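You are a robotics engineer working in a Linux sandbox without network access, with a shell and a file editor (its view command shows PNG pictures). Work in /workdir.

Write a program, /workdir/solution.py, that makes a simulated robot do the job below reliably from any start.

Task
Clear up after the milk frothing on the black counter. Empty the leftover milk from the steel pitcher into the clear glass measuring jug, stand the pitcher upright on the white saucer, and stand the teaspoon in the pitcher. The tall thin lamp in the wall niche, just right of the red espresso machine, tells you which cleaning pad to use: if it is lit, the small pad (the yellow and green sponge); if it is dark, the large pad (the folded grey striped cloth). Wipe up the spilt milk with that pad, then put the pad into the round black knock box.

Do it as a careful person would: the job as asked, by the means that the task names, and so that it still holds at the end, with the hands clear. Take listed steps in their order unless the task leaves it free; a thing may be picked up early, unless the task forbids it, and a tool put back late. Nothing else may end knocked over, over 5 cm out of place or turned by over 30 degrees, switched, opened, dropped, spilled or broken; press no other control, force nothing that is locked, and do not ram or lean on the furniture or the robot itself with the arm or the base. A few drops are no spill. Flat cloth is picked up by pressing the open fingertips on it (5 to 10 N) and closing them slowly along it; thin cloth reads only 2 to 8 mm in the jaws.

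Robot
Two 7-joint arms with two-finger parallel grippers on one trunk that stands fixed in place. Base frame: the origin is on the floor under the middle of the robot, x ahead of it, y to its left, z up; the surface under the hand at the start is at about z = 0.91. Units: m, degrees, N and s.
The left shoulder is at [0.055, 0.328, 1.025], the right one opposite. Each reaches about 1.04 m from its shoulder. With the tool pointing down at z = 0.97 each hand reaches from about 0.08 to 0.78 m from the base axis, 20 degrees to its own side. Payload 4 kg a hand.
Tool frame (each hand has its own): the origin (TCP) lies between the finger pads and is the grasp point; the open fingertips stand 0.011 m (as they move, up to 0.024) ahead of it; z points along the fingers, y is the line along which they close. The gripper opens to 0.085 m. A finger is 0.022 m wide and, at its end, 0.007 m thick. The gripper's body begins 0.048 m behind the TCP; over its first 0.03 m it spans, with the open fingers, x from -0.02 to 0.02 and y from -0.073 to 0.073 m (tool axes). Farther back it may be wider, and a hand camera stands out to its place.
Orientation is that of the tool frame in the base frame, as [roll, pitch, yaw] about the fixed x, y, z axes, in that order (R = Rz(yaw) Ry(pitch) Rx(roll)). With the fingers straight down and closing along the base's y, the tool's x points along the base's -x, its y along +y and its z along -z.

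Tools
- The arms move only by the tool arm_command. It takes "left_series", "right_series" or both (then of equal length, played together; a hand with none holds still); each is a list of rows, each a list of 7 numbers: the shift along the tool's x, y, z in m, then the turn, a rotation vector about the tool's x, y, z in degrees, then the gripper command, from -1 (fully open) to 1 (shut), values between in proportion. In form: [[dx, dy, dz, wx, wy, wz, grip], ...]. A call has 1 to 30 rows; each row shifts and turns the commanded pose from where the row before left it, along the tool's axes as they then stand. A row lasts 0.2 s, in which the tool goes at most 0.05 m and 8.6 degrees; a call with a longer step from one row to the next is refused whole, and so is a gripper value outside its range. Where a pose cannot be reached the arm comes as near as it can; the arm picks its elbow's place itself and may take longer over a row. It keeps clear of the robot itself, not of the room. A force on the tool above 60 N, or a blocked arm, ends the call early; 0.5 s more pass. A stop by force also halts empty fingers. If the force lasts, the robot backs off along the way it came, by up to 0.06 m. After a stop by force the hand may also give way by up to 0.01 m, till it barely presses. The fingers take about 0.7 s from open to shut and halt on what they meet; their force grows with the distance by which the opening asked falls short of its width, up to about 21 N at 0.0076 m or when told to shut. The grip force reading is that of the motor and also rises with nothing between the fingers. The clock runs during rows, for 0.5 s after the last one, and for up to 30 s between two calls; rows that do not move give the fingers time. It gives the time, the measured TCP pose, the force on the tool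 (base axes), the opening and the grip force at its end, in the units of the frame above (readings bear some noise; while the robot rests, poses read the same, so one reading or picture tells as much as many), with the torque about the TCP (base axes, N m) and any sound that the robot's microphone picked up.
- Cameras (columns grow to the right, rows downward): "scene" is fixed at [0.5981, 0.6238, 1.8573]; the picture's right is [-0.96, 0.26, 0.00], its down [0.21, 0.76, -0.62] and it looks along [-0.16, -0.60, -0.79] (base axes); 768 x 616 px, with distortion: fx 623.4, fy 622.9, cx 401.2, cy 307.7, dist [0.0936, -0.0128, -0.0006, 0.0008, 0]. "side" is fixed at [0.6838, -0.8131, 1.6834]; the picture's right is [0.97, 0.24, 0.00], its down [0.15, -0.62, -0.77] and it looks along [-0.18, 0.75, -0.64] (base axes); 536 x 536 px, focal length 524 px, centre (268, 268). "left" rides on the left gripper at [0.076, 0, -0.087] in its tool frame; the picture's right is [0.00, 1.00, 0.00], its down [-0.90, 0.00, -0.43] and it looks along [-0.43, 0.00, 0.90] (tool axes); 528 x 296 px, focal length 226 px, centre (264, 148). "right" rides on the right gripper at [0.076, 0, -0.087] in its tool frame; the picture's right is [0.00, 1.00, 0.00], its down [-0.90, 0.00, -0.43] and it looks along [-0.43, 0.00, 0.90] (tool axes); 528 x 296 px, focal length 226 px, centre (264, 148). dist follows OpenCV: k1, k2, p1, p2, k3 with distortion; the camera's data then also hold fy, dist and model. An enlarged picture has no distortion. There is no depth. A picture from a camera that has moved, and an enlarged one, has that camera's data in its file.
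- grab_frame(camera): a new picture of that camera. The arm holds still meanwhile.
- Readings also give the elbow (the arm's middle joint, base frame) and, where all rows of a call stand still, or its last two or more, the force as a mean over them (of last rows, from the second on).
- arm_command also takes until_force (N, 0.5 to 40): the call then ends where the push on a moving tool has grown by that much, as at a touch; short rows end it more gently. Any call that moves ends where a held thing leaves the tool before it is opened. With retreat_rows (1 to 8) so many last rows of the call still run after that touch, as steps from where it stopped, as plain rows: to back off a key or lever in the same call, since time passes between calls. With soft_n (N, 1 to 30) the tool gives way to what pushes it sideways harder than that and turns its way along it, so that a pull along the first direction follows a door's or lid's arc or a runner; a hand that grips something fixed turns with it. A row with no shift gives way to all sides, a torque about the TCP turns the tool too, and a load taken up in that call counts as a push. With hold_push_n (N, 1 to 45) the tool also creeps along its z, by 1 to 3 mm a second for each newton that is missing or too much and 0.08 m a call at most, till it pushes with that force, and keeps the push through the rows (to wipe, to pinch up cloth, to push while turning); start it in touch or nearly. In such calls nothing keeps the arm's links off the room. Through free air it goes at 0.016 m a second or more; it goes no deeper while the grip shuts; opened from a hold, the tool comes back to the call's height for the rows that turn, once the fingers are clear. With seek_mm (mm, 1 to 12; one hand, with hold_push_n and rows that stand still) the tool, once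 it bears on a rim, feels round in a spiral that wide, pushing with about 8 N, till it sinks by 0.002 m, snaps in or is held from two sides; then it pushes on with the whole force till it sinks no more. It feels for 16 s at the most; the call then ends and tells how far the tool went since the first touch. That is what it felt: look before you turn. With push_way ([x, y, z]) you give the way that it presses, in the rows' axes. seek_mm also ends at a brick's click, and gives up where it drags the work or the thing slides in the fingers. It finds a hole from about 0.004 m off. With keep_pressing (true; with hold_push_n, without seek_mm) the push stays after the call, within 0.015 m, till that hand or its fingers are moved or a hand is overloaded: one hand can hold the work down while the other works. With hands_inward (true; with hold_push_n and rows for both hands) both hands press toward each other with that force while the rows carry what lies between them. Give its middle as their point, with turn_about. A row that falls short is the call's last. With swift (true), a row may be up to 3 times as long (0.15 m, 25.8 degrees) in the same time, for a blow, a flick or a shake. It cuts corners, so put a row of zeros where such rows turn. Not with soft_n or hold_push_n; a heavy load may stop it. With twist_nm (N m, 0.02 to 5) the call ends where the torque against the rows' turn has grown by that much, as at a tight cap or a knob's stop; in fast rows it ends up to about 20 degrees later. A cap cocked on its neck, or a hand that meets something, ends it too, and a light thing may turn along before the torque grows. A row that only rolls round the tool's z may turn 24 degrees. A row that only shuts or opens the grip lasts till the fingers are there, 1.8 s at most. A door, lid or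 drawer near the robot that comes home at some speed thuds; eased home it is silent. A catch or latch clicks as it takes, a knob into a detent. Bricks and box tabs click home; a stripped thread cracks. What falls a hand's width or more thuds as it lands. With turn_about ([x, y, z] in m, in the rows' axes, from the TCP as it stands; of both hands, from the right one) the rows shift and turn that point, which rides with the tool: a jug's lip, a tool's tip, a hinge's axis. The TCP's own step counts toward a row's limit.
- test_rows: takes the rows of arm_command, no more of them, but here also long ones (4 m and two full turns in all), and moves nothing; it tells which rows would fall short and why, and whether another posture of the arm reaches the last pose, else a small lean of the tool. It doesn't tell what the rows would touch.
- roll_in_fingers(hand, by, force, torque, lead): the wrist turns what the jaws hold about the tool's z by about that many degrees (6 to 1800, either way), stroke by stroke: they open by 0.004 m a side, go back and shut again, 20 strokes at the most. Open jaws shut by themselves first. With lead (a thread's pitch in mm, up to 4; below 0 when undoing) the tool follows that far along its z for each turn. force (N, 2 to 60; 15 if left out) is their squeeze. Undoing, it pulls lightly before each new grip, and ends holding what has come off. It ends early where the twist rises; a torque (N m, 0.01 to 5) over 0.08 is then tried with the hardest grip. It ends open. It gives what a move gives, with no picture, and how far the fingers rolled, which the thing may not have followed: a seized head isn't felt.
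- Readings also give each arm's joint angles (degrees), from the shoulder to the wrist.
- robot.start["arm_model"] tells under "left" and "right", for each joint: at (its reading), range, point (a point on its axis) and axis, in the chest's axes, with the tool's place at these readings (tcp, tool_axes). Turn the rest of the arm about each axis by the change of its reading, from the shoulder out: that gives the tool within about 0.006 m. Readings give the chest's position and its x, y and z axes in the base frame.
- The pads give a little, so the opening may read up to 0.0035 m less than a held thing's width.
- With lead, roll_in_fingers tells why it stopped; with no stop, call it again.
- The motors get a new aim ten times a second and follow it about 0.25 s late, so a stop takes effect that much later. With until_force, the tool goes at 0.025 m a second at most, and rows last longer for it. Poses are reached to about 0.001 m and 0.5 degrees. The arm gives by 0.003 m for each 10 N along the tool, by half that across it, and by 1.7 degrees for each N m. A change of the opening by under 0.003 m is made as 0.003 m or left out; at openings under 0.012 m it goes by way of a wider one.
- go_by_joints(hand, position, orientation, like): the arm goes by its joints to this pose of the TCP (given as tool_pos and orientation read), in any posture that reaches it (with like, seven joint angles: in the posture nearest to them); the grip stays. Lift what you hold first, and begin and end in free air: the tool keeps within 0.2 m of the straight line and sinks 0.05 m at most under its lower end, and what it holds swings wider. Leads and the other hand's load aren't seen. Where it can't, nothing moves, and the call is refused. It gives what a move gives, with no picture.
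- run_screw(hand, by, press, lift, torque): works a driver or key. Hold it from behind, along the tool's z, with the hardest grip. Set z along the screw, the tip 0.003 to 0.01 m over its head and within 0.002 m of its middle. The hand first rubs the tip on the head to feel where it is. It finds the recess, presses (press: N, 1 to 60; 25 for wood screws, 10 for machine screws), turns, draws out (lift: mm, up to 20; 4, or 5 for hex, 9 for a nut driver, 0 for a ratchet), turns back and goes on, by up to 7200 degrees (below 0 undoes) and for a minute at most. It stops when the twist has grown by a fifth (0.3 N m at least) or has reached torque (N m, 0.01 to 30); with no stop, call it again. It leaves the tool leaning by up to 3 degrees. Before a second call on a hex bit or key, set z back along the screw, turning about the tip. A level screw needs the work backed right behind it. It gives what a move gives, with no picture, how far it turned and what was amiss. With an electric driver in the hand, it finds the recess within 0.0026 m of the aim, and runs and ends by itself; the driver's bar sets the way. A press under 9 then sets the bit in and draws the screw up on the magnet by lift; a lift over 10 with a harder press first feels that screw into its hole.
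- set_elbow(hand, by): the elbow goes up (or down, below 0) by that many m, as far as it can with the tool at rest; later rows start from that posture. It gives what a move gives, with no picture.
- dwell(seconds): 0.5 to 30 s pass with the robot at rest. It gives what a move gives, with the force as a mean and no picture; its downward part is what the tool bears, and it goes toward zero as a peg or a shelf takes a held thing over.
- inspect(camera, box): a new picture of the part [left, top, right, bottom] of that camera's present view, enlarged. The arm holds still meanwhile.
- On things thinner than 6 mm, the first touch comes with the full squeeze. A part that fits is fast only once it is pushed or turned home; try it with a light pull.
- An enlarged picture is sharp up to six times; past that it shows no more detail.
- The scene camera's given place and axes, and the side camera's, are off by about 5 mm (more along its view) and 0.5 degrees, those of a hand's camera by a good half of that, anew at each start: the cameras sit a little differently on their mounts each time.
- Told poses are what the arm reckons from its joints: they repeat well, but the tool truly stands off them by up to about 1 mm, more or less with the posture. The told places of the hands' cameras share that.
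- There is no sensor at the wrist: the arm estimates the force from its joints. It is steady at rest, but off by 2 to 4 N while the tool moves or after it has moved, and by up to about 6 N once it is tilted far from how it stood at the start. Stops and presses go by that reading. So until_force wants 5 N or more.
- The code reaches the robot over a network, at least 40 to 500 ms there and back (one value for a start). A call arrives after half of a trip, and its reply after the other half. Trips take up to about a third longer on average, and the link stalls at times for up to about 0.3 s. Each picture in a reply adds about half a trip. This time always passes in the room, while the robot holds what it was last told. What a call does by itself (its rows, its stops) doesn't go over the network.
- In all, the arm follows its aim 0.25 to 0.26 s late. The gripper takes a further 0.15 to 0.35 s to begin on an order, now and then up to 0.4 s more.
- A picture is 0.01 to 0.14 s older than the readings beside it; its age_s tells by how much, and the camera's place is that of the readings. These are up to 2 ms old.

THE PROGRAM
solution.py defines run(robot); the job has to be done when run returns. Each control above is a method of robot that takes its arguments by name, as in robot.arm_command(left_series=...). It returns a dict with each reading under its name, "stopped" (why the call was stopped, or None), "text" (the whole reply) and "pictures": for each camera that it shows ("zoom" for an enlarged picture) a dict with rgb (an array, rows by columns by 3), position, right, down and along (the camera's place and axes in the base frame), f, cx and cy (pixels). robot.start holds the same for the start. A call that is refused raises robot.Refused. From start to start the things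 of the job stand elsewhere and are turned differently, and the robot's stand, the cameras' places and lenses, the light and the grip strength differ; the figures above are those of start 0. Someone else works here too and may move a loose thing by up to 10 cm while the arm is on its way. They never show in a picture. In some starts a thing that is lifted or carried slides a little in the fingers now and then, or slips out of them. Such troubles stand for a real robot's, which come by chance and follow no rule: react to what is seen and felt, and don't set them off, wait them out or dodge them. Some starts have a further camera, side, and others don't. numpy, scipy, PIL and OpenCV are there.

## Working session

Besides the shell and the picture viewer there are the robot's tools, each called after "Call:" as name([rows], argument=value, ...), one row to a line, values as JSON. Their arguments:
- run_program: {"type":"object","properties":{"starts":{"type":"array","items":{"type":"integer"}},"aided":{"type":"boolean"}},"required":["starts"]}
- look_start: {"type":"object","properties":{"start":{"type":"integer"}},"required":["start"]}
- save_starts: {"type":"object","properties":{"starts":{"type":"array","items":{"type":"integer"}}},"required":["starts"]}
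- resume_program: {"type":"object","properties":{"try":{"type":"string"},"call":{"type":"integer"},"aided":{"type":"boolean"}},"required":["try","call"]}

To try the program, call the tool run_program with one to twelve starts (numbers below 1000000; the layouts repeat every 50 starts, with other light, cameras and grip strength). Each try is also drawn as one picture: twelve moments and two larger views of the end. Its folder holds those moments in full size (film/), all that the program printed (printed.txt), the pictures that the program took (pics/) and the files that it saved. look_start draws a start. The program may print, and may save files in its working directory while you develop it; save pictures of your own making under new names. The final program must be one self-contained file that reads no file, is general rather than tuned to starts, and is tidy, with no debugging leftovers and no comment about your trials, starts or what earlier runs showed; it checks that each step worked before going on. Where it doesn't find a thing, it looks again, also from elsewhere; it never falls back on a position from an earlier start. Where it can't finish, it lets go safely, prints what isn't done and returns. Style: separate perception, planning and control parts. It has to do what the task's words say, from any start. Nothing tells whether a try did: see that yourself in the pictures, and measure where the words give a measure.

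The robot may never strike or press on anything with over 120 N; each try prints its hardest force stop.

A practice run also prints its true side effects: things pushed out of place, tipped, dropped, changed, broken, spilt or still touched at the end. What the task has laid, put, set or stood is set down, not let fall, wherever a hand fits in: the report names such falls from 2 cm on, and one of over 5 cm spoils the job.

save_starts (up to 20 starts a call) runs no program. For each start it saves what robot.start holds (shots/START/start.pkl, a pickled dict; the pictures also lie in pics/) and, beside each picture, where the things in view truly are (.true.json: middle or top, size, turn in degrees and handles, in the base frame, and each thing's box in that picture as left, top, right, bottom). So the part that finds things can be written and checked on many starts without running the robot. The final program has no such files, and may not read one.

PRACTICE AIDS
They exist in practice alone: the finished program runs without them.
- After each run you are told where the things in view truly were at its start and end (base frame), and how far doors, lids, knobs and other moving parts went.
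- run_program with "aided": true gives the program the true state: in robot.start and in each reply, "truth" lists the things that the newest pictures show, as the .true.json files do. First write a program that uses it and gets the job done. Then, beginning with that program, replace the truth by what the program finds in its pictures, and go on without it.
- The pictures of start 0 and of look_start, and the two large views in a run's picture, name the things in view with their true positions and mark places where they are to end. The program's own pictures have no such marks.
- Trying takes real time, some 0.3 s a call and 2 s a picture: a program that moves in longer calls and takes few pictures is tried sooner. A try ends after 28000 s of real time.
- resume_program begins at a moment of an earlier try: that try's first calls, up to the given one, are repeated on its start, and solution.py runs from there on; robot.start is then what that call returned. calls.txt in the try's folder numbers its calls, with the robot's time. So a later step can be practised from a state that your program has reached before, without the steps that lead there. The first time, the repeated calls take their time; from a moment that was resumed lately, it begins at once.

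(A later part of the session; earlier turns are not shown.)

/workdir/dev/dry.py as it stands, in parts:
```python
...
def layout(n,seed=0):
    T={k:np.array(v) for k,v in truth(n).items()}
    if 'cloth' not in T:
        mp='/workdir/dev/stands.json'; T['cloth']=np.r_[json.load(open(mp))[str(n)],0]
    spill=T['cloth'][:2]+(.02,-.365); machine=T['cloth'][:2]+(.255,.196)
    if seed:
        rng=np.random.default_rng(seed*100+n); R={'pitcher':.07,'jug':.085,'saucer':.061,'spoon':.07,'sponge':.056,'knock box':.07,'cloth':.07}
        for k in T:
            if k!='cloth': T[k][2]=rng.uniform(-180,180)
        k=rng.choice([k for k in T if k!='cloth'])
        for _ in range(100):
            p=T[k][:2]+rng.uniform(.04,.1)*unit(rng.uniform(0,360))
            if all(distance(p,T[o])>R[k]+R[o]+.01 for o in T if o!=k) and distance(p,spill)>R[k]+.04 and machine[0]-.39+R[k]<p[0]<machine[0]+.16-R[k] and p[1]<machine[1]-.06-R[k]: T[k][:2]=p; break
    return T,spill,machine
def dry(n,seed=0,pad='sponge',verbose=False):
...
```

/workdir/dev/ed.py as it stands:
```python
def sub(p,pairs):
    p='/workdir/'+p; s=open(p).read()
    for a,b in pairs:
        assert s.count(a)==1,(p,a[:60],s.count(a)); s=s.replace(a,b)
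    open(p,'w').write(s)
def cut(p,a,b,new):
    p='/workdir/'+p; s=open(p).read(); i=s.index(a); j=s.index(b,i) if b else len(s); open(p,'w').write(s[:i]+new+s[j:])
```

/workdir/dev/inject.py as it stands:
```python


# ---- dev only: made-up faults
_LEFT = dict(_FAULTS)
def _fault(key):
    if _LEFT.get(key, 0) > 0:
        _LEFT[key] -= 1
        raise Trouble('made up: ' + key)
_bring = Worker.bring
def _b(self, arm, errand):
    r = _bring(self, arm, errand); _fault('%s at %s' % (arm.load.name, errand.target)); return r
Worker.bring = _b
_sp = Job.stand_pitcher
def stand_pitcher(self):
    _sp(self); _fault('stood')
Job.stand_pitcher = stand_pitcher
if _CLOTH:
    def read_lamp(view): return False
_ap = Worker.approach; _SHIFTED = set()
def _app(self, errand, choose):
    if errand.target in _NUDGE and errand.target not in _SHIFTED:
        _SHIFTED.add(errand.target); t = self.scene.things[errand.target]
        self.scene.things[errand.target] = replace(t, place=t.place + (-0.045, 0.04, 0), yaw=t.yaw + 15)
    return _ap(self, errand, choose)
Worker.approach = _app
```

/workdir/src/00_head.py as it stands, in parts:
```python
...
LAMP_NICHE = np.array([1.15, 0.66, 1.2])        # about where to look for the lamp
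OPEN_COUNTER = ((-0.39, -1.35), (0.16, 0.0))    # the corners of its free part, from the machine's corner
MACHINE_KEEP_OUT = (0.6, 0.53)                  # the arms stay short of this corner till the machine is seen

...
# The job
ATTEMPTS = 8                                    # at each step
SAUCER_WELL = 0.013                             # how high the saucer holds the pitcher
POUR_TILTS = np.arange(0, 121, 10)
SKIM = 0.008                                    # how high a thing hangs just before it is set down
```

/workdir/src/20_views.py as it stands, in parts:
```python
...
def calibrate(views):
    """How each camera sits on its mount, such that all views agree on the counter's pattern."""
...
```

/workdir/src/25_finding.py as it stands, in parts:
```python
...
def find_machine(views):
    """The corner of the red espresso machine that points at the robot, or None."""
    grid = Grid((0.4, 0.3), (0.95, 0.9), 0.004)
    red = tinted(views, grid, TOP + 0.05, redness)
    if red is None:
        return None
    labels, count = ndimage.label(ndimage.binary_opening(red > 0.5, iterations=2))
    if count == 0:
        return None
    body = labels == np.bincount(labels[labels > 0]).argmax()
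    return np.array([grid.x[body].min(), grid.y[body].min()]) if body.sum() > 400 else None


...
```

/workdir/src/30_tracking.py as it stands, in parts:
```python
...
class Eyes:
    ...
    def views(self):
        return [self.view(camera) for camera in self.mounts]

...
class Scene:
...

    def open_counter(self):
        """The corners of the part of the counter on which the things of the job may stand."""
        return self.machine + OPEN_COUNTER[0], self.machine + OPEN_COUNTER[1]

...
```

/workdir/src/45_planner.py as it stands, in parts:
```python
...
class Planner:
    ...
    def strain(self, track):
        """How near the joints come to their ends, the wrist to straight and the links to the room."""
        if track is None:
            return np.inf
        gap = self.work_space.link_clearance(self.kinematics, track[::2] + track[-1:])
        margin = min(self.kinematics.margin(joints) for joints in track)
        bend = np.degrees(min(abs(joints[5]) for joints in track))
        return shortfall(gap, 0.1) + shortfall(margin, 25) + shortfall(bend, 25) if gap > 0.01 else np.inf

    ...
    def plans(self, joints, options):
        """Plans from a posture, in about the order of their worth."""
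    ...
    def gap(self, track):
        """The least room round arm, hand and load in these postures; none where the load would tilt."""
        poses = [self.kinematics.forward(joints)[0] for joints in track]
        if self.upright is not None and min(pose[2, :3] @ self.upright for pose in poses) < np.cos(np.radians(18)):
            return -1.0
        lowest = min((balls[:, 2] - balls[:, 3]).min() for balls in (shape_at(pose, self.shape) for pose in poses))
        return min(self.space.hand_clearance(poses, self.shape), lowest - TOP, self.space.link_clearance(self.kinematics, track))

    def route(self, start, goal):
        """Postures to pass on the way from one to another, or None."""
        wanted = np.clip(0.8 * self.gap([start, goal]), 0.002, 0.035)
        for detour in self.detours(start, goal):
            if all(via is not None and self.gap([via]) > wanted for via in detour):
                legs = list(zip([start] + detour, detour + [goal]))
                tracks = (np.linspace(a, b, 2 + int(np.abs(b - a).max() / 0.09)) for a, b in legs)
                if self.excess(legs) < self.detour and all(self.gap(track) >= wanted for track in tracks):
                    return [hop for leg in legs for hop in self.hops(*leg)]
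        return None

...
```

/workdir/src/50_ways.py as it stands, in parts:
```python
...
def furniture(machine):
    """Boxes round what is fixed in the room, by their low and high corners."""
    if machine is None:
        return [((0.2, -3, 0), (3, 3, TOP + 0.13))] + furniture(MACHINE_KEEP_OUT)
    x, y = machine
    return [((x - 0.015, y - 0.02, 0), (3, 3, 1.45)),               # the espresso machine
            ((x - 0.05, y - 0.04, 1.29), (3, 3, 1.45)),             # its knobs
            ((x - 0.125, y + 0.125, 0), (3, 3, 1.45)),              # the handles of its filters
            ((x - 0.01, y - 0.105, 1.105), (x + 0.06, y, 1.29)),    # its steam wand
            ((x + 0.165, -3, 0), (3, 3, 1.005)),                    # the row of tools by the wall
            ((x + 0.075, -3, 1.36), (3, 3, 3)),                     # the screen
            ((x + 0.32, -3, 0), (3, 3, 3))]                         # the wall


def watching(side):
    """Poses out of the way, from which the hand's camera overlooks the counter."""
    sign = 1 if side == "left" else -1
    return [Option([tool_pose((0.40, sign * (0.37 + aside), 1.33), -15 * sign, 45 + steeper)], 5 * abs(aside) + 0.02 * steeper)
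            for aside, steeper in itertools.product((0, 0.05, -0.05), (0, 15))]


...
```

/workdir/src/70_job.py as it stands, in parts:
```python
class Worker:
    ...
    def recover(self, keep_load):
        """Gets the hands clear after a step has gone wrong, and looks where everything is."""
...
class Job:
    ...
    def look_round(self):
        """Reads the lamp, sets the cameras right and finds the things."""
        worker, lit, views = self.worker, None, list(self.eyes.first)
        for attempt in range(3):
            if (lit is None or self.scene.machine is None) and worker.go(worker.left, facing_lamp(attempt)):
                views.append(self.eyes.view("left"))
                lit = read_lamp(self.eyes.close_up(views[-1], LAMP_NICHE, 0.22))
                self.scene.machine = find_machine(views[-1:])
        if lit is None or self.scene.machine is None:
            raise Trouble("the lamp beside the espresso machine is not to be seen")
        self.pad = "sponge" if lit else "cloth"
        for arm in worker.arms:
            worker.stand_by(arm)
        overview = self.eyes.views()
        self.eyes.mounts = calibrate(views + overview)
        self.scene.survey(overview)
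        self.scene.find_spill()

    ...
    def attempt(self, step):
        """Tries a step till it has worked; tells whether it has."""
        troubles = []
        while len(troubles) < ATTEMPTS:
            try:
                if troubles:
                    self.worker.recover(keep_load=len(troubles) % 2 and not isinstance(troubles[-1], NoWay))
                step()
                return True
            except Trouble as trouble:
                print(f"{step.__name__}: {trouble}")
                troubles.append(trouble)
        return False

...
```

```bash
cd /workdir; cp -r src /tmp/src_v4; sed -n 150,181p src/20_views.py; cat dev/ed.py; grep -n "reserve\|NoWay" src/*.py dev/inject.py dev/nudge.py; cat src/60_control.py
```

```text
def calibrate(views):
    """How each camera sits on its mount, such that all views agree on the counter's pattern."""
    cameras = sorted({view.camera for view in views})
    mounts = {camera: np.eye(4) for camera in cameras}
    play = np.outer([0.6 if camera in SIDES else 1.0 for camera in cameras], [0.004, 0.004, 0.008, 0.008, 0.008, 0.008]).ravel()
    errors, grid = np.zeros(len(play)), Grid(np.subtract(COUNTER[0], 0.03), np.add(COUNTER[1], 0.04), 0.0025)
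    for search in (14, 4):
        patterns = [counter_pattern(view, grid) for view in views]
        effects, shifts = [np.zeros((0, 2, len(play)))], [np.zeros((0, 2))]
        for (a, first), (b, second) in itertools.combinations(zip(views, patterns), 2):
            found = pattern_shifts(first, second, search)
            points = np.c_[grid.place(found[:, :2]), np.full(len(found), TOP)]
            effect = np.zeros((len(found), 2, len(cameras), 6))
            effect[:, :, cameras.index(a.camera)] += mount_effect(a, points)
            effect[:, :, cameras.index(b.camera)] -= mount_effect(b, points)
            effects.append(effect.reshape(len(found), 2, len(play)))
            shifts.append(grid.step * found[:, 2:] + effects[-1] @ errors)
        effects, shifts = np.concatenate(effects), np.concatenate(shifts)
        for scatter in np.geomspace(search * grid.step / 2, 0.001, 10):
            weights = 1 / (1 + np.square((effects @ errors - shifts) / scatter).sum(1)) ** 2 / 0.003 ** 2
            normal = np.einsum("n,nik,nil->kl", weights, effects, effects, optimize=True) + np.diag(play ** -2.0)
            errors = np.linalg.solve(normal, np.einsum("n,nik,ni->k", weights, effects, shifts))
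        for camera, error in zip(cameras, errors.reshape(-1, 6)):
            mounts[camera] = shift(*error[:3])
            mounts[camera][:3, :3] = Rotation.from_rotvec(error[3:]).as_matrix()
        for view in views:
            view.pose = view.told @ mounts[view.camera]
    return mounts


def sub(p,pairs):
    p='/workdir/'+p; s=open(p).read()
    for a,b in pairs:
        assert s.count(a)==1,(p,a[:60],s.count(a)); s=s.replace(a,b)
    open(p,'w').write(s)
def cut(p,a,b,new):
    p='/workdir/'+p; s=open(p).read(); i=s.index(a); j=s.index(b,i) if b else len(s); open(p,'w').write(s[:i]+new+s[j:])
src/45_planner.py:27:    `detour` longer than the straight line. The path stays feasible if it turns out to lie off by `reserve`.
src/45_planner.py:36:    reserve: float
src/45_planner.py:42:        if spans.min() < WRIST_SPAN[0] or spans.max() > WRIST_SPAN[1] - self.reserve:
src/45_planner.py:44:        least = 0.002 + self.reserve / 8
src/45_planner.py:66:            track = self.kinematics.follow(posture, poses, JOINT_MARGIN + 300 * self.reserve)
src/50_ways.py:254:        self.reserve = 0.008                    # for what may turn out otherwise by the time of a later errand
src/50_ways.py:261:    def planner(self, arm, load, errand=None, reserve=0.0):
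src/50_ways.py:273:        return Planner(arm.kinematics, shape, space, *work, upright, 1.2 if upright is None else 0.45, reserve)
src/50_ways.py:275:    def plans(self, arm, joints, load, errand, reserve=0.0):
src/50_ways.py:277:        return self.planner(arm, load, errand, reserve).plans(joints, errand.ways(place, load and load.grip))
src/50_ways.py:283:            plan = next(self.plans(arm, joints, load, errand, self.reserve), None)
src/60_control.py:7:class NoWay(Trouble):
src/70_job.py:61:                raise NoWay(f"no arm has a way to the {errand.target}")
src/70_job.py:92:        except NoWay:
src/70_job.py:174:            raise NoWay(f"there is no free place for the {arm.load.name}")
src/70_job.py:280:            raise NoWay("the pad does not reach the milk")
src/70_job.py:310:                    self.worker.recover(keep_load=len(troubles) % 2 and not isinstance(troubles[-1], NoWay))
# ---------------------------------------------------------------- control

class Trouble(Exception):
    """A step did not go as planned."""


class NoWay(Trouble):
    """No motion was found for a step."""


class Refusal(Trouble):
    """The robot did not take a call."""


class Link:
    """The robot and its latest readings."""

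    def __init__(self, robot):
        self.robot, self.readings = robot, robot.start

    def call(self, control, **arguments):
        try:
            reply = getattr(self.robot, control)(**arguments)
        except self.robot.Refused as refusal:
            raise Refusal(f"{control} was refused: {refusal}") from None
        if "time" in reply:
            self.readings = reply
        return reply


class Arm:
    """Moves one arm and its gripper."""

    def __init__(self, link, side):
        self.link, self.side = link, side
        self.kinematics = Kinematics(link.robot.start, side)
        self.grip = -1.0
        self.load = None
        self.trail = []                         # the poses by which the hand has gone in among the things

    def reading(self, name):
        return np.array(self.link.readings[f"{self.side}_{name}"])

    @property
    def pose(self):
        pose = shift(*self.reading("tool_pos"))
        pose[:3, :3] = Rotation.from_euler("xyz", self.reading("orientation"), degrees=True).as_matrix()
        return pose

    @property
    def joints(self):
        return np.radians(self.reading("joint angles"))

    @property
    def opening(self):
        return float(self.reading("opening"))

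    @property
    def load_pose(self):
        return self.pose @ np.linalg.inv(self.load.grip)

    def holds(self):
        """Whether the fingers still bear on the load."""
        low, high = self.load.pinch.reads
        return low < self.opening < high and self.reading("grasp_force") > 2.5

    def limbs(self):
        """Chains of balls that cover the arm and its load in a picture."""
        load = [shape_at(self.pose, self.load.balls)] if self.load else []
        return self.kinematics.limbs(self.joints, self.opening) + load

    def send(self, rows, **options):
        """Plays rows, as many calls as they take; gives the reason if they were stopped."""
        calls = -(-len(rows) // MAX_ROWS)
        for part in np.array_split(np.array(rows, float), calls):
            stopped = self.link.call("arm_command", **{f"{self.side}_series": part.tolist()}, **options)["stopped"]
            if stopped:
                return stopped
        return None

    def rows(self, waypoints, pace):
        poses = [self.pose] + subdivided([self.pose] + list(waypoints), *pace, eased=True)
        steps = [np.linalg.inv(a) @ b for a, b in zip(poses, poses[1:])]
        return [[*step[:3, 3], *Rotation.from_matrix(step[:3, :3]).as_rotvec(degrees=True), self.grip] for step in steps]

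    def move(self, waypoints, pace=BRISK):
        """Takes the tool through the waypoints and checks that it has arrived."""
        stopped = self.send(self.rows(waypoints, pace))
        way, angle = separation(self.pose, waypoints[-1])
        if stopped or way > 0.012 or angle > 4:
            raise Trouble(stopped or f"the {self.side} hand fell short")

    def feel(self, goal, force=6.0, pace=CREEP):
        """Goes toward a pose until the hand meets something; tells whether it did."""
        return self.send(self.rows([goal], pace), until_force=force) is not None

    def slide(self, waypoints, force, pace=GENTLE):
        """Goes along the waypoints while bearing down on the counter."""
        down = self.pose[:3, :3].T @ [0, 0, -1]
        stopped = self.send(self.rows(waypoints, pace), hold_push_n=force, push_way=down.tolist())
        if stopped:
            raise Trouble(stopped)

    def set_opening(self, opening, rows=1, **options):
        """Drives the fingers to an opening, over so many rows."""
        goal = float(np.clip(1 - 2 * opening / FULL_OPENING, -1, 1))
        if goal != self.grip:
            steps = list(np.linspace(self.grip, goal, rows + 1)[1:]) + [goal, goal]
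            self.grip = goal
            self.send([[0, 0, 0, 0, 0, 0, grip] for grip in steps], **options)

    def take_posture(self, joints, splits=4):
        """Goes by the joints, in shorter hops where the robot will not make a long one."""
        pose = self.kinematics.forward(joints)[0]
        angles = Rotation.from_matrix(pose[:3, :3]).as_euler("xyz", degrees=True)
        try:
            reply = self.link.call("go_by_joints", hand=self.side, position=pose[:3, 3].tolist(),
                                   orientation=angles.tolist(), like=np.degrees(joints).tolist())
        except Refusal:
            if not splits:
                raise
            self.take_posture((self.joints + joints) / 2, splits - 1)
            self.take_posture(joints, splits - 1)
            return
        if reply["stopped"] or np.abs(self.joints - joints)[3:].max() > np.radians(25):
            raise Trouble(reply["stopped"] or f"the {self.side} arm took another posture")

    def lead_in(self, plan):
        """Brings the arm to the first pose of a plan."""
        for joints in plan.route:
            if np.abs(joints - self.joints).max() > 0.02:
                self.take_posture(joints)

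    def back_out(self):
        """Returns along the trail."""
        if self.trail:
            here = np.argmin([np.dot(separation(self.pose, pose), (1, 0.002)) for pose in self.trail])
            trail, self.trail = self.trail[max(here - 1, 0)::-1], []
            self.move(trail, GENTLE)
```

```bash
cd /workdir; python3 - <<'E'
exec(open('dev/ed.py').read())
sub('src/25_finding.py',[("""    body = labels == np.bincount(labels[labels > 0]).argmax()
    return np.array([grid.x[body].min(), grid.y[body].min()]) if body.sum() > 400 else None
""","""    body = np.c_[grid.x.ravel(), grid.y.ravel()][labels.ravel() == np.bincount(labels[labels > 0]).argmax()]
    return body[body.sum(1) < body.sum(1).min() + 0.15].min(0) if len(body) > 400 else None
""")])
sub('src/00_head.py',[("OPEN_COUNTER = ((-0.39, -1.35), (0.16, 0.0))    #","OPEN_COUNTER = ((-0.40, -1.35), (0.15, 0.0))    #"),
 ("MACHINE_KEEP_OUT = (0.6, 0.53)                  #","MACHINE_KEEP_OUT = (0.61, 0.53)                 #"),
 ("""ATTEMPTS = 8                                    # at each step
""","""ATTEMPTS = 8                                    # at each step
RESERVE = 0.008                                 # for what may turn out otherwise by the time of a later errand
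DARING = (0.0, 0.006, 0.012)                    # how much of the margins is given up, each time that no way is found
""")])
cut('src/50_ways.py',"    return [((x - 0.015, y - 0.02, 0)","\n\ndef watching","""    return [((x - 0.025, y - 0.02, 0), (3, 3, 1.45)),               # the espresso machine
            ((x - 0.06, y - 0.04, 1.29), (3, 3, 1.45)),             # its knobs
            ((x - 0.135, y + 0.125, 0), (3, 3, 1.45)),              # the handles of its filters
            ((x - 0.02, y - 0.105, 1.105), (x + 0.05, y, 1.29)),    # its steam wand
            ((x + 0.16, -3, 0), (3, 3, 1.005)),                     # the row of tools by the wall
            ((x + 0.065, -3, 1.36), (3, 3, 3)),                     # the screen
            ((x + 0.31, -3, 0), (3, 3, 3))]                         # the wall
""")
sub('src/50_ways.py',[("""        self.reserve = 0.008                    # for what may turn out otherwise by the time of a later errand
""","""        self.daring = 0.0
"""),
("1.2 if upright is None else 0.45, reserve)","1.2 if upright is None else 0.45, reserve, self.daring)"),
("next(self.plans(arm, joints, load, errand, self.reserve), None)","next(self.plans(arm, joints, load, errand, max(RESERVE - self.daring, 0)), None)")])
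sub('src/45_planner.py',[("lie off by `reserve`.\n","lie off by `reserve`.\n    The least gaps that are allowed are smaller by `daring`.\n"),
("    reserve: float\n","    reserve: float\n    daring: float\n"),
("least = 0.002 + self.reserve / 8","least = 0.002 + self.reserve / 8 - self.daring"),
("if gap > 0.01 else np.inf","if gap > 0.01 - self.daring else np.inf"),
("self.work_shape) > -0.002 \\","self.work_shape) > -0.002 - self.daring \\"),
("        wanted = np.clip(0.8 * self.gap([start, goal]), 0.002, 0.035)\n","        room = self.gap([start, goal])\n        wanted = np.clip(room - 0.2 * abs(room), 0.002 - self.daring, 0.035)\n")])
sub('src/70_job.py',[("""            try:
                if troubles:
                    self.worker.recover(keep_load=len(troubles) % 2 and not isinstance(troubles[-1], NoWay))
""","""            dead_ends = sum(isinstance(trouble, NoWay) for trouble in troubles)
            self.worker.foresight.daring = DARING[min(dead_ends, len(DARING) - 1)]
            try:
                if troubles:
                    self.worker.recover(keep_load=len(troubles) % 2)
"""),
("""        self.eyes.mounts = calibrate(views + overview)
""","""        self.eyes.mounts = calibrate(views + overview)
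        self.scene.machine = find_machine(views[-1:])
""")])
E
grep -n "machine" src/*.py | head -30; cat dev/dry3.sh
```

```text
src/00_head.py:23:OPEN_COUNTER = ((-0.40, -1.35), (0.15, 0.0))    # the corners of its free part, from the machine's corner
src/00_head.py:24:MACHINE_KEEP_OUT = (0.61, 0.53)                 # the arms stay short of this corner till the machine is seen
src/25_finding.py:209:def find_machine(views):
src/25_finding.py:210:    """The corner of the red espresso machine that points at the robot, or None."""
src/30_tracking.py:45:        self.machine = None                     # the espresso machine's corner
src/30_tracking.py:66:        return self.machine + OPEN_COUNTER[0], self.machine + OPEN_COUNTER[1]
src/50_ways.py:40:def furniture(machine):
src/50_ways.py:42:    if machine is None:
src/50_ways.py:44:    x, y = machine
src/50_ways.py:45:    return [((x - 0.025, y - 0.02, 0), (3, 3, 1.45)),               # the espresso machine
src/50_ways.py:62:    """Poses from which the left hand's camera looks past the espresso machine into the niche."""
src/50_ways.py:259:        return Space(TRUNK + self.scene.cylinders(without), furniture(self.scene.machine), np.vstack([limbs + (0, 0, 0, 0.03), walls]))
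src/70_job.py:207:        if self.scene.machine is not None:
src/70_job.py:225:            if (lit is None or self.scene.machine is None) and worker.go(worker.left, facing_lamp(attempt)):
src/70_job.py:228:                self.scene.machine = find_machine(views[-1:])
src/70_job.py:229:        if lit is None or self.scene.machine is None:
src/70_job.py:230:            raise Trouble("the lamp beside the espresso machine is not to be seen")
src/70_job.py:236:        self.scene.machine = find_machine(views[-1:])
#!/bin/bash
# dev/dry3.sh SEED... : all 40 layouts for each seed; only what is not plain is shown
cd /workdir
for seed in "$@"; do
  python3 dev/dry.py "range(0,20)" $seed > /tmp/a$seed.txt 2>&1 &
  python3 dev/dry.py "range(20,40)" $seed > /tmp/b$seed.txt 2>&1; wait
  cat /tmp/a$seed.txt /tmp/b$seed.txt > /tmp/ab.txt
  echo "seed $seed: $(grep -c 'All done' /tmp/ab.txt) done; max cpu $(grep -o 'cpu [0-9]*' /tmp/ab.txt | cut -c5- | sort -n | tail -1)"
  grep -v '^    cpu' /tmp/ab.txt | grep -v '^[0-9]* [0-9]*: All done' | cut -c1-160
done
```

```bash
cd /workdir; python3 - <<'E'
exec(open('dev/ed.py').read())
sub('src/30_tracking.py',[("""    def open_counter(self):
""","""    def note_machine(self, view):
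        corner = find_machine([view])
        self.machine = self.machine if corner is None else corner

    def open_counter(self):
""")])
sub('src/70_job.py',[("                self.scene.machine = find_machine(views[-1:])\n        if lit","                self.scene.note_machine(views[-1])\n        if lit"),
("        self.scene.machine = find_machine(views[-1:])\n        self.scene.survey","        self.scene.note_machine(views[-1])\n        self.scene.survey")])
sub('dev/dry.py',[("machine=T['cloth'][:2]+(.255,.196)","machine=T['cloth'][:2]+(.2585,.191)+eval(os.environ.get('MERR','np.zeros(2)'))"),
("machine[0]-.39+R[k]<p[0]<machine[0]+.16-R[k]","machine[0]-.395+R[k]<p[0]<machine[0]+.165-R[k]")])
E
time MERR="np.array([-.009,-.007])" ATT=4 dev/dry3.sh 0
```

```text
seed 0: 40 done; max cpu 187
7 0: wipe_up: no arm has a way to the sponge
bin_pad: no arm has a way to the knock box
All done.
19 0: empty_pitcher: no arm has a way to the pitcher
stand_pitcher: no arm has a way to the saucer
All done.
real	7m43.678s
user	11m28.234s
sys	0m0.329s
```

```bash
cd /workdir; (MERR="np.array([-.005,-.004])" ATT=4 dev/dry3.sh 5 6 > /tmp/dry56.txt 2>&1; PAD=cloth MERR="np.array([-.005,-.004])" ATT=4 dev/dry3.sh 0 >> /tmp/dry56.txt 2>&1) & sleep 1; cat src/10_geometry.py src/25_finding.py; sed -n 1,150p src/20_views.py
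```

```text
# ---------------------------------------------------------------- geometry

def shift(x=0.0, y=0.0, z=0.0):
    pose = np.eye(4)
    pose[:3, 3] = x, y, z
    return pose


def turn(axis, degrees):
    pose = np.eye(4)
    pose[:3, :3] = Rotation.from_euler(axis, degrees, degrees=True).as_matrix()
    return pose


def placed(pose, points):
    """Points given in the pose's own axes, in the axes that the pose is given in."""
    return np.asarray(points, float) @ pose[:3, :3].T + pose[:3, 3]


def unit(heading):
    return np.array([np.cos(np.radians(heading)), np.sin(np.radians(heading))])


def heading_of(vector):
    return float(np.degrees(np.arctan2(vector[1], vector[0])))


def wrapped(degrees):
    return (degrees + 180.0) % 360.0 - 180.0


def distance(a, b):
    return float(np.hypot(a[0] - b[0], a[1] - b[1]))


def arc(radius, start=0, end=360, centre=(0, 0)):
    """Points on a circle, or on an ellipse where the radius is a pair."""
    return np.array([centre + np.multiply(radius, unit(angle)) for angle in np.linspace(start, end, 49)])


def tool_pose(point, heading, descent, camera_ahead=True):
    """The fingers point along `heading`, `descent` degrees below level, and close along a level line.

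    The hand's camera is on the upper (far) side of the fingers, or else on the lower (near) side.
    """
    return shift(*point) @ turn("z", heading) @ turn("y", 90 + descent) @ turn("z", 180 if camera_ahead else 0)


def between(start, end, fractions):
    """Poses on the straight way from one pose to another."""
    swing = Rotation.from_matrix(start[:3, :3].T @ end[:3, :3]).as_rotvec()
    fractions = np.asarray(fractions, float)[:, None]
    poses = np.tile(np.eye(4), (len(fractions), 1, 1))
    poses[:, :3, :3] = start[:3, :3] @ Rotation.from_rotvec(fractions * swing).as_matrix()
    poses[:, :3, 3] = start[:3, 3] + fractions * (end[:3, 3] - start[:3, 3])
    return list(poses)


def separation(start, end):
    """How far two poses are apart, in metres and in degrees."""
    cosine = (np.trace(start[:3, :3].T @ end[:3, :3]) - 1) / 2
    return np.linalg.norm(end[:3, 3] - start[:3, 3]), np.degrees(np.arccos(np.clip(cosine, -1, 1)))


def subdivided(waypoints, step, swing, eased=False):
    """Poses along the waypoints, at most `step` metres and `swing` degrees apart, without the first."""
    gaps = [separation(a, b) for a, b in zip(waypoints, waypoints[1:])]
    marks = np.cumsum([0] + [max(way / step, angle / swing, 1e-9) for way, angle in gaps])
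    ramp = 2 if eased else 0
    count = max(1, int(np.ceil(marks[-1])) + ramp)
    pace = np.minimum(ramp + 1, np.minimum(np.arange(count) + 1, count - np.arange(count)))
    poses = []
    for mark in np.cumsum(pace) / pace.sum() * marks[-1]:
        leg = min(np.searchsorted(marks, mark) - 1, len(gaps) - 1)
        poses += between(waypoints[leg], waypoints[leg + 1], [(mark - marks[leg]) / (marks[leg + 1] - marks[leg])])
    return poses


# ---------------------------------------------------------------- perception: finding things

def oblong(length, width):
    return np.array([(1, 1), (-1, 1), (-1, -1), (1, -1), (1, 1)]) * (length / 2, width / 2)


def spouted(radius, spread, tip):
    return np.vstack([(tip, 0), arc(radius, spread, 360 - spread), (tip, 0)])


def rails(start, end, half_width):
    return [np.array([(start, side * half_width), (end, side * half_width)]) for side in (1, -1)]


def redness(rgb, _):
    return 1.0 * (rgb[..., 0] > 0.2) * (rgb[..., 1] < 0.25 * rgb[..., 0])


def greenness(rgb, _):
    return np.clip(((rgb[..., 1] - np.maximum(rgb[..., 0], rgb[..., 2])) / (rgb[..., 1] + 0.03) - 0.12) / 0.12, 0, 1)


def yellowness(rgb, _):
    red, green, blue = np.moveaxis(rgb, -1, 0)
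    return np.clip(((green - blue) / (green + 0.1) - 0.3) / 0.1, 0, 1) * (red > green) * (red < 1.6 * green)


def lightness(rgb, counter_level):
    return np.clip((rgb.max(-1) / counter_level - 1.4) / 1.2, 0, 1)


def whiteness(rgb, counter_level):
    return np.clip(rgb.min(-1) / counter_level - 2.2, 0, 1)


@dataclass
class Look:
    """A thing as seen from above, in its own axes.

    `edges` are outlines by their height over its foot; `face` is a height, an outline and the tints it may have.
    It looks the same again after `period` degrees, and is believed from the score `enough` on.
    """
    size: float
    period: int
    enough: float
    edges: dict
    face: tuple = ()


SPOON_END = np.array([(-0.035, 0.0045), (-0.069, 0.005), (-0.069, -0.005), (-0.035, -0.0045)])
SPOON_BOWL = np.vstack([(-0.005, -0.0025), (0.022, -0.0025), arc((0.023, 0.0145), -170, 170, (0.046, 0)), (0.022, 0.0025), (-0.005, 0.0025)])
LOOKS = {
    "pitcher": Look(0.075, 360, 0.42, {0.097: [spouted(0.032, 42, 0.0395)], 0.092: rails(-0.061, -0.034, 0.0075)}),
    "jug": Look(0.095, 360, 0.26, {0.111: [spouted(0.0555, 35, 0.067)], 0.100: rails(-0.087, -0.06, 0.006), 0.002: [arc(0.042)]}),
    "knock box": Look(0.075, 180, 0.4, {0.120: [arc(0.070), arc(0.065)], 0.100: rails(-0.055, 0.055, 0.0095) * 2}),
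    "saucer": Look(0.065, 0, 0.62, {0.016: [arc(0.061)]}, (0.016, arc(0.061), lightness)),
    "spoon": Look(0.075, 360, 0.42, {0.002: [SPOON_END], 0.007: rails(-0.035, -0.005, 0.0035), 0.011: [SPOON_BOWL]},
                  (0.007, np.vstack([SPOON_END, SPOON_BOWL]), lightness)),
    "sponge": Look(0.06, 180, 0.45, {0.029: [oblong(0.093, 0.063)]}, (0.029, oblong(0.093, 0.063), greenness, yellowness)),
    "cloth": Look(0.075, 180, 0.4, {0.008: [oblong(0.11, 0.087)]}, (0.008, oblong(0.11, 0.087), lightness)),
}
PAD_TINTS = {"sponge": yellowness, "cloth": lightness}

# Upright cylinders round each standing thing: offset along its own x axis, radius and height.
BULK = {
    "pitcher": [(0, 0.043, 0.098), (-0.057, 0.017, 0.096)],
    "jug": [(0, 0.058, 0.113), (0.045, 0.024, 0.113), (-0.075, 0.02, 0.108)],
    "knock box": [(0, 0.073, 0.121)],
    "saucer": [(0, 0.061, 0.019)],
    "spoon": [(offset, 0.024, 0.014) for offset in (0, -0.046, 0.046)],
    "sponge": [(offset, 0.042, 0.031) for offset in (-0.018, 0.018)],
    "cloth": [(offset, 0.062, 0.015) for offset in (-0.015, 0.015)],
}


@dataclass
class Sighting:
    """Where a thing stands: its foot's middle, the heading of its own x axis, and how well it matched."""
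    place: np.ndarray
    yaw: float
    score: float

    @property
    def pose(self):
        return shift(*self.place) @ turn("z", self.yaw)

    def is_near(self, other):
        return other is not None and distance(self.place, other.place) < 0.012

    def agrees_with(self, other, look):
        turned = look.period and abs(wrapped((self.yaw - other.yaw) * 360 / look.period)) * look.period / 360
        return self.is_near(other) and turned < 20


def edge_field(rgb, seen):
    """How clearly, and in which direction, an edge runs through each cell; doubled angles make it two-sided."""
    smooth = cv2.GaussianBlur(np.sqrt(rgb), (0, 0), 0.7)
    dx, dy = cv2.Sobel(smooth, -1, 1, 0), cv2.Sobel(smooth, -1, 0, 1)
    xx, yy, xy = (cv2.transform(product, np.ones((1, 3))) for product in (dx * dx, dy * dy, dx * dy))
    return np.dstack([yy - xx, -2 * xy]) / (xx + yy + 6 * np.median((xx + yy)[seen]) + 1e-5)[..., None]


def fused(views, grid, height, measure):
    """The mean of a measure over the views that see each cell of a level plane."""
    points, total, count = grid.points(height), 0.0, 0
    for view in views:
        rgb, seen = view.sample(points, grid.step)
        if seen.any():
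            total, count = total + measure(view, rgb, seen) * seen[..., None], count + seen[..., None]
    return np.float32(total / np.maximum(count, min(len(views), 1.5))) if np.any(count) else None


def tinted(views, grid, height, tint):
    """How much of a tint the views show in each cell of a level plane; None out of sight."""
    layer = fused(views, grid, height, lambda view, rgb, _: tint(rgb, view.counter_level)[..., None])
    return None if layer is None else layer[..., 0]


def tint_share(views, tint, centre, radius):
    """The largest share of a level disc that one of the views shows in a tint."""
    grid = Grid.around(centre, radius, 0.002)
    disc = np.hypot(grid.x - centre[0], grid.y - centre[1]) <= radius
    layers = [tinted([view], grid, centre[2], tint) for view in views]
    return max((layer[disc].mean() for layer in layers if layer is not None), default=0.0)


def templates(look, yaw, step):
    """The look drawn into cells at one heading, layer by layer; a perfect match scores 1."""
    half = int(look.size / step) + 3
    spin = turn("z", yaw)[:2, :2].T / step
    layers, length = [], 0.0
    for lines in look.edges.values():
        layer = np.zeros((2 * half + 1, 2 * half + 1, 2), np.float32)
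        for line in lines:
            corners = line @ spin + half
            marks = np.r_[0, np.cumsum(np.linalg.norm(np.diff(corners, axis=0), axis=1))]
            dense = np.array([np.interp(np.arange(0, marks[-1], 0.25), marks, axis) for axis in corners.T]).T
            doubled = 2 * np.arctan2(*np.gradient(dense, axis=0).T[::-1])
            np.add.at(layer, tuple(np.rint(dense).astype(int).T[::-1]), np.c_[np.cos(doubled), np.sin(doubled)])
            length += len(dense)
        layers.append(layer)
    layers = [layer / length for layer in layers]
    if not look.face:
        return layers
    inside = np.zeros((2 * half + 1,) * 2, np.uint8)
    cv2.fillPoly(inside, [np.rint((look.face[1] @ spin + half) * 16).astype(np.int32)], 1, shift=4)
    band = cv2.dilate(inside, cv2.getStructuringElement(cv2.MORPH_ELLIPSE, (2 * int(0.012 / step) + 1,) * 2)) - inside
    return [0.5 * layer for layer in layers] + [np.float32(0.5 * inside / inside.sum() - 0.4 * band / band.sum())[..., None]]


def match(look, views, low, high, foot, step, yaws, taken=()):
    """The best place for a look between two corners, away from the `taken` places, or None out of sight."""
    margin = (int(look.size / step) + 3) * step
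    grid = Grid(np.subtract(low, margin), np.add(high, margin), step)
    edges = [fused(views, grid, foot + height, lambda _, rgb, seen: edge_field(rgb, seen)) for height in look.edges]
    faces = [tinted(views, grid, foot + look.face[0], tint) for tint in look.face[2:]]
    if any(layer is None for layer in edges + faces):
        return None
    edges, faces = ([cv2.GaussianBlur(layer, (0, 0), 0.6) for layer in layers] for layers in (edges, faces))
    peaks = []
    for yaw in yaws:
        drawn = templates(look, yaw, step)
        scores = sum(cv2.matchTemplate(layer, template, cv2.TM_CCORR) for layer, template in zip(edges, drawn))
        if faces:
            scores += np.max([cv2.matchTemplate(layer, drawn[-1], cv2.TM_CCORR) for layer in faces], axis=0)
        for place in taken:
            cv2.circle(scores, np.rint((np.array(place[:2]) - low) / step).astype(int).tolist(), int(0.06 / step), -1.0, -1)
        peaks.append(peak(scores))
    scores = np.array([score for _, score in peaks])
    best = int(scores.argmax())
    yaw = np.interp(summit(scores, best), np.arange(len(yaws)), yaws)
    return Sighting(np.r_[low + step * peaks[best][0], foot], float(wrapped(yaw)), float(scores[best]))


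def search(look, views, low, high, foot=TOP, taken=()):
    """A rough sighting anywhere between two corners."""
    yaws = np.arange(0, look.period, 6 if look is LOOKS["spoon"] else 12) if look.period else [0]
    return match(look, views, np.array(low), np.array(high), foot, 0.002, yaws, taken)


def refine(look, views, rough):
    """An exact sighting near a rough one."""
    yaws = rough.yaw + np.arange(-18, 19, 3) if look.period else [0]
    return match(look, views, rough.place[:2] - 0.01, rough.place[:2] + 0.01, rough.place[2], 0.001, yaws)


def pinpoint(look, views, rough, known):
    """An exact sighting at a rough one's place, however it is turned; in doubt, the known heading stands."""
    fit = functools.partial(match, look, views, rough.place[:2] - 0.015, rough.place[:2] + 0.015, rough.place[2], 0.001)
    found = fit(np.arange(-4, look.period + 5, 4) if look.period else [0])
    if found and found.is_near(known):
        kept = fit([known.yaw])
        if kept.score > found.score - 0.035:
            return kept
    return found


def find_milk(views, low, high):
    """The points of the counter on which milk lies, blob by blob, the largest first; None out of sight."""
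    grid = Grid(low, high, 0.002)
    white = tinted(views, grid, TOP + 0.001, whiteness)
    if white is None:
        return None
    labels, count = ndimage.label(ndimage.binary_opening(white > 0.62))
    blobs = [np.c_[grid.x[labels == label], grid.y[labels == label]] for label in range(1, count + 1)]
    return sorted(blobs, key=len, reverse=True)


def find_machine(views):
    """The corner of the red espresso machine that points at the robot, or None."""
    grid = Grid((0.4, 0.3), (0.95, 0.9), 0.004)
    red = tinted(views, grid, TOP + 0.05, redness)
    if red is None:
        return None
    labels, count = ndimage.label(ndimage.binary_opening(red > 0.5, iterations=2))
    if count == 0:
        return None
    body = np.c_[grid.x.ravel(), grid.y.ravel()][labels.ravel() == np.bincount(labels[labels > 0]).argmax()]
    return body[body.sum(1) < body.sum(1).min() + 0.15].min(0) if len(body) > 400 else None


def read_lamp(view):
    """Whether the lamp is lit, that is, outshines the orange wall; None where no tall thin pale bar shows before it."""
    ahead = np.r_[unit(heading_of(LAMP_NICHE - view.pose[:3, 3])), 0]
    wall = Grid((-0.3, -0.25), (0.3, 0.25), 0.002)
    rgb, seen = view.sample(LAMP_NICHE + wall.x[..., None] * np.cross(ahead, (0, 0, 1)) + wall.y[..., None] * (0, 0, 1), wall.step)
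    red, green, blue = np.moveaxis(cv2.GaussianBlur(rgb, (0, 0), 0.8) + 0.01, -1, 0)
    orange = seen & (blue < 0.36 * red) & (green > 0.22 * red) & (green < 0.62 * red)
    pale = cv2.morphologyEx((seen & ((blue > 0.42 * red) | (green > 0.7 * red))).astype(np.uint8), cv2.MORPH_OPEN, np.ones((15, 2)))
    for rows, columns in ndimage.find_objects(ndimage.label(pale)[0]):
        height, width = (wall.step * (part.stop - part.start) for part in (rows, columns))
        if 0.15 < height < 0.42 and 0.008 < width < 0.3 * height and orange[rows, columns.stop + 2:columns.stop + 8].sum() > 3 * height / wall.step:
            glare = green[rows, columns] > min(1.1 * np.percentile(red[orange], 90), 0.9)
            return bool(glare.any(axis=1).mean() > 0.5)
    return None


# ---------------------------------------------------------------- perception: pictures and cameras

class Grid:
    """Cells over a part of the counter; the columns run along x and the rows along y."""

    def __init__(self, low, high, step):
        self.low, self.step = np.array(low, float), step
        self.x, self.y = np.meshgrid(*(np.arange(a, b + step / 2, step) for a, b in zip(low, high)))

    @classmethod
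    def around(cls, centre, reach, step):
        return cls(np.array(centre[:2]) - reach, np.array(centre[:2]) + reach, step)

    def points(self, height):
        return np.stack([self.x, self.y, np.full_like(self.x, height)], -1)

    def place(self, cells):
        return self.low + self.step * np.asarray(cells, float)


class View:
    """A picture, the pose of its camera, and the parts of it that the robot does not hide."""

    def __init__(self, camera, picture, mount, limbs):
        self.camera, self.rgb = camera, picture["rgb"]
        self.told = shift(*picture["position"])
        axes = np.array([picture[name] for name in ("right", "down", "along")]).T
        self.told[:3, :3] = Rotation.from_matrix(axes).as_matrix()
        self.pose = self.told @ mount
        self.focal = np.array([picture["f"], picture.get("fy", picture["f"])])
        self.centre = np.array([picture["cx"], picture["cy"]])
        self.distortion = picture.get("dist", np.zeros(5))
        self.size = np.array(self.rgb.shape[1::-1])
        self.clear = self.sight_past(np.vstack([strung(limb) for limb in limbs]))

    def counter_level(self):
        """How bright the bare counter comes out."""
        rgb, seen = self.sample(Grid(*COUNTER, 0.01).points(TOP), 0.0)
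        return max(float(np.percentile(rgb.max(-1)[seen], 35)), 0.04) if seen.any() else 0.2

    def project(self, points):
        """The pixels at which points appear, and their depths."""
        local = (np.asarray(points, float) - self.pose[:3, 3]) @ self.pose[:3, :3]
        depth = local[..., 2]
        x, y = (np.clip(local[..., axis] / np.maximum(depth, 0.01), -1.6, 1.6) for axis in (0, 1))
        if np.any(self.distortion):
            k1, k2, p1, p2, k3 = self.distortion
            r2 = np.minimum(x * x + y * y, 2.0)
            radial = 1 + r2 * (k1 + r2 * (k2 + r2 * k3))
            x, y = x * radial + 2 * p1 * x * y + p2 * (r2 + 2 * x * x), y * radial + p1 * (r2 + 2 * y * y) + 2 * p2 * x * y
        return np.stack([x, y], -1) * self.focal + self.centre, depth

    def sight_past(self, balls):
        """The pixels whose lines of sight miss some balls."""
        lens = np.array([(self.focal[0], 0, self.centre[0]), (0, self.focal[1], self.centre[1]), (0, 0, 1)])
        pixels = Grid((2, 2), self.size - 2, 4).points(0)[..., :2]
        rays = cv2.undistortPoints(pixels.reshape(-1, 1, 2), lens, np.array(self.distortion, float))[:, 0]
        rays = np.c_[rays, np.ones(len(rays))] / np.sqrt(1 + np.square(rays).sum(1))[:, None]
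        centres = (balls[:, :3] - self.pose[:3, 3]) @ self.pose[:3, :3]
        grazing = np.square(centres).sum(1) - np.square(1.1 * balls[:, 3])
        ahead = (centres[:, 2] > 0) & (grazing > 0)
        clear = (rays @ centres[ahead].T < np.sqrt(grazing[ahead])).all(1).reshape(pixels.shape[:2])
        return cv2.resize(clear.astype(np.uint8), self.size.tolist(), interpolation=cv2.INTER_NEAREST)

    def without(self, cylinders):
        """The same view with upright cylinders (x, y, radius, top) hidden as well."""
        view = copy.copy(self)
        view.clear = self.clear.copy()
        for x, y, radius, top in cylinders:
            rims = [(*point, height) for point in arc(radius, centre=(x, y))[::3] for height in (TOP, top)]
            cv2.fillConvexPoly(view.clear, cv2.convexHull(self.project(rims)[0].astype(np.int32)), 0)
        return view

    def sample(self, points, step):
        """The colours at a grid of points that lie `step` apart, and where they are in sight."""
        pixels, depth = self.project(points)
        pixels = (pixels - 0.5).astype(np.float32)
        fineness = step * self.focal[0] / max(np.median(depth), 0.1)
        rgb = self.rgb.astype(np.float32) / 255
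        if fineness > 1.2:
            rgb = cv2.GaussianBlur(rgb, (0, 0), 0.4 * fineness)
        seen = cv2.remap(self.clear, pixels, None, cv2.INTER_NEAREST) * (depth > 0.03)
        return cv2.remap(rgb, pixels, None, cv2.INTER_LINEAR, borderMode=cv2.BORDER_REPLICATE), seen > 0

    def sight_of(self, point, reach):
        """The share of a level disc round a point that is in sight."""
        disc = Grid.around(point, reach, reach / 3).points(point[2])
        pixels, depth = self.project(disc)
        seen = cv2.remap(self.clear, pixels.astype(np.float32), None, cv2.INTER_NEAREST) * (depth > 0.03)
        return float(seen[np.linalg.norm(disc - point, axis=-1) <= reach].mean())

    def box_round(self, point, reach):
        """The part of the picture that shows a ball round a point, or None where that is most of it."""
        pixel, depth = self.project(point)
        half = max(self.focal[0] * reach / max(depth, 0.01), self.size.min() / 12) * self.size / self.size.min()
        if half[0] > 0.42 * self.size[0]:
            return None
        pixel = np.clip(pixel, half, self.size - half)
        return np.r_[pixel - half, pixel + half].clip(0, np.tile(self.size, 2)).tolist()


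def strung(chain):
    """A chain of balls (rows of x, y, z and radius) with its gaps filled."""
    links = [np.linspace(a, b, 2 + int(2 * np.linalg.norm(b[:3] - a[:3]) / min(a[3], b[3]))) for a, b in zip(chain, chain[1:])]
    return np.vstack([chain, *links])


def counter_pattern(view, grid):
    """The counter's mottling as a view shows it from above, and where it shows."""
    rgb, seen = view.sample(grid.points(TOP), grid.step)
    level = np.log(rgb[..., 0] + 0.5 * rgb[..., 1] + 0.05)
    pattern = cv2.GaussianBlur(level, (0, 0), 1.0) - cv2.GaussianBlur(level, (0, 0), 4.0)
    return np.tanh(pattern / 0.12), seen


def pattern_shifts(first, second, search, half=14):
    """Cells at which two views show the same piece of pattern, and by how many cells it lies apart in them."""
    (pattern, seen), (other, other_seen), found = first, second, []
    both = cv2.erode((seen & other_seen).astype(np.uint8), np.ones((2 * half + 1,) * 2, np.uint8))
    rim = half + search
    for row, column in itertools.product(*(range(rim, size - rim, 18) for size in pattern.shape)):
        if both[row, column]:
            piece = pattern[row - half:row + half + 1, column - half:column + half + 1]
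            likeness = cv2.matchTemplate(other[row - rim:row + rim + 1, column - rim:column + rim + 1], piece, cv2.TM_CCOEFF_NORMED)
            cell, best = peak(likeness)
            if best > 0.65 and np.abs(cell - search).max() < search:
                found.append((column, row, *(cell - search)))
    return np.array(found).reshape(-1, 4)


def peak(scores):
    """The column and row of the highest score, to a fraction of a cell, and that score."""
    _, best, _, (column, row) = cv2.minMaxLoc(scores)
    return np.array([summit(scores[row], column), summit(scores[:, column], row)]), best


def summit(values, index):
    if not 0 < index < len(values) - 1:
        return float(index)
    before, middle, after = values[index - 1:index + 2]
    return index + float(np.clip((after - before) / max(2 * (2 * middle - before - after), 1e-9), -0.5, 0.5))


def mount_effect(view, points):
    """How points that a view sees on the counter shift with a shift and a turn of its camera."""
    rays, axes = points - view.pose[:3, 3], view.pose[:3, :3].T
    moves = np.concatenate([np.tile(axes, (len(rays), 1, 1)), np.cross(axes, rays[:, None])], axis=1)
    return (moves - moves[..., 2:] * (rays / rays[:, 2:])[:, None])[..., :2].transpose(0, 2, 1)
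```

```bash
cd /workdir; sleep 570; cat /tmp/dry56.txt; cat dev/inject.py /tmp/cfg.py
```

```text
seed 5: 39 done; max cpu 47
Traceback (most recent call last):
  File "/workdir/dev/dry.py", line 76, in dry
    try: job.run()
         ~~~~~~~^^
  File "/workdir/src/70_job.py", line 332, in run
    if not self.attempt(step):
           ~~~~~~~~~~~~^^^^^^
  File "/workdir/src/70_job.py", line 313, in attempt
    self.worker.recover(keep_load=len(troubles) % 2)
    ~~~~~~~~~~~~~~~~~~~^^^^^^^^^^^^^^^^^^^^^^^^^^^^^
  File "/workdir/src/70_job.py", line 206, in recover
    self.stand_by(arm)
    ~~~~~~~~~~~~~^^^^^
  File "/workdir/src/70_job.py", line 29, in stand_by
    arm.move([shift(z=0.06) @ arm.pose], GENTLE)
    ~~~~~~~~^^^^^^^^^^^^^^^^^^^^^^^^^^^^^^^^^^^^
  File "/workdir/src/60_control.py", line 88, in move
    stopped = self.send(self.rows(waypoints, pace))
  File "/workdir/src/60_control.py", line 76, in send
    stopped = self.link.call("arm_command", **{f"{self.side}_series": part.tolist()}, **options)["stopped"]
              ~~~~~~~~~~~~~~^^^^^^^^^^^^^^^^^^^^^^^^^^^^^^^^^^^^^^^^^^^^^^^^^^^^^^^^^^^^^^^^^^^^
  File "/workdir/src/60_control.py", line 23, in call
    reply = getattr(self.robot, control)(**arguments)
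  File "/workdir/dev/dry.py", line 24, in arm_command
    q=s.k[h].reach(s.q[h],T); assert q is not None and s.k[h].margin(q)>-1,('reach',np.degrees(s.q[h]))
                                     ^^^^^^^^^^^^^^^^^^^^^^^^^^^^^^^^^^^^^
AssertionError: ('reach', array([ 32.9854,  60.2203,  59.0496,  16.1181,  18.333 , 114.3928, -77.4867]))
17 5: bin_pad: the left arm has no free way back
seed 6: 39 done; max cpu 54
Traceback (most recent call last):
  File "/workdir/dev/dry.py", line 76, in dry
    try: job.run()
         ~~~~~~~^^
  File "/workdir/src/70_job.py", line 332, in run
    if not self.attempt(step):
           ~~~~~~~~~~~~^^^^^^
  File "/workdir/src/70_job.py", line 314, in attempt
    step()
    ~~~~^^
  File "/workdir/src/70_job.py", line 298, in bin_pad
    worker.stow(self.pad, INTO_BOX[self.pad])
    ~~~~~~~~~~~^^^^^^^^^^^^^^^^^^^^^^^^^^^^^^
  File "/workdir/src/70_job.py", line 192, in stow
    self.release(arm, errand.opening, arm.pose @ np.linalg.inv(inside) @ away)
    ~~~~~~~~~~~~^^^^^^^^^^^^^^^^^^^^^^^^^^^^^^^^^^^^^^^^^^^^^^^^^^^^^^^^^^^^^^
  File "/workdir/src/70_job.py", line 156, in release
    self.stand_by(arm)
    ~~~~~~~~~~~~~^^^^^
  File "/workdir/src/70_job.py", line 29, in stand_by
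    arm.move([shift(z=0.06) @ arm.pose], GENTLE)
    ~~~~~~~~^^^^^^^^^^^^^^^^^^^^^^^^^^^^^^^^^^^^
  File "/workdir/src/60_control.py", line 88, in move
    stopped = self.send(self.rows(waypoints, pace))
  File "/workdir/src/60_control.py", line 76, in send
    stopped = self.link.call("arm_command", **{f"{self.side}_series": part.tolist()}, **options)["stopped"]
              ~~~~~~~~~~~~~~^^^^^^^^^^^^^^^^^^^^^^^^^^^^^^^^^^^^^^^^^^^^^^^^^^^^^^^^^^^^^^^^^^^^
  File "/workdir/src/60_control.py", line 23, in call
    reply = getattr(self.robot, control)(**arguments)
  File "/workdir/dev/dry.py", line 24, in arm_command
    q=s.k[h].reach(s.q[h],T); assert q is not None and s.k[h].margin(q)>-1,('reach',np.degrees(s.q[h]))
                                     ^^^^^^^^^^^^^^^^^^^^^^^^^^^^^^^^^^^^^
AssertionError: ('reach', array([75.4191, 53.6726, -0.0671, 17.2658, 44.0713, 92.2932, 97.7505]))
23 6: wipe_up: no arm has a way to the sponge
wipe_up: no arm has a way to the sponge


# ---- dev only: made-up faults
_LEFT = dict(_FAULTS)
def _fault(key):
    if _LEFT.get(key, 0) > 0:
        _LEFT[key] -= 1
        raise Trouble('made up: ' + key)
_bring = Worker.bring
def _b(self, arm, errand):
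    r = _bring(self, arm, errand); _fault('%s at %s' % (arm.load.name, errand.target)); return r
Worker.bring = _b
_sp = Job.stand_pitcher
def stand_pitcher(self):
    _sp(self); _fault('stood')
Job.stand_pitcher = stand_pitcher
if _CLOTH:
    def read_lamp(view): return False
_ap = Worker.approach; _SHIFTED = set()
def _app(self, errand, choose):
    if errand.target in _NUDGE and errand.target not in _SHIFTED:
        _SHIFTED.add(errand.target); t = self.scene.things[errand.target]
        self.scene.things[errand.target] = replace(t, place=t.place + (-0.045, 0.04, 0), yaw=t.yaw + 15)
    return _ap(self, errand, choose)
Worker.approach = _app
_FAULTS={'pitcher at saucer':2,'stood':1}; _CLOTH=True; _NUDGE=()
```

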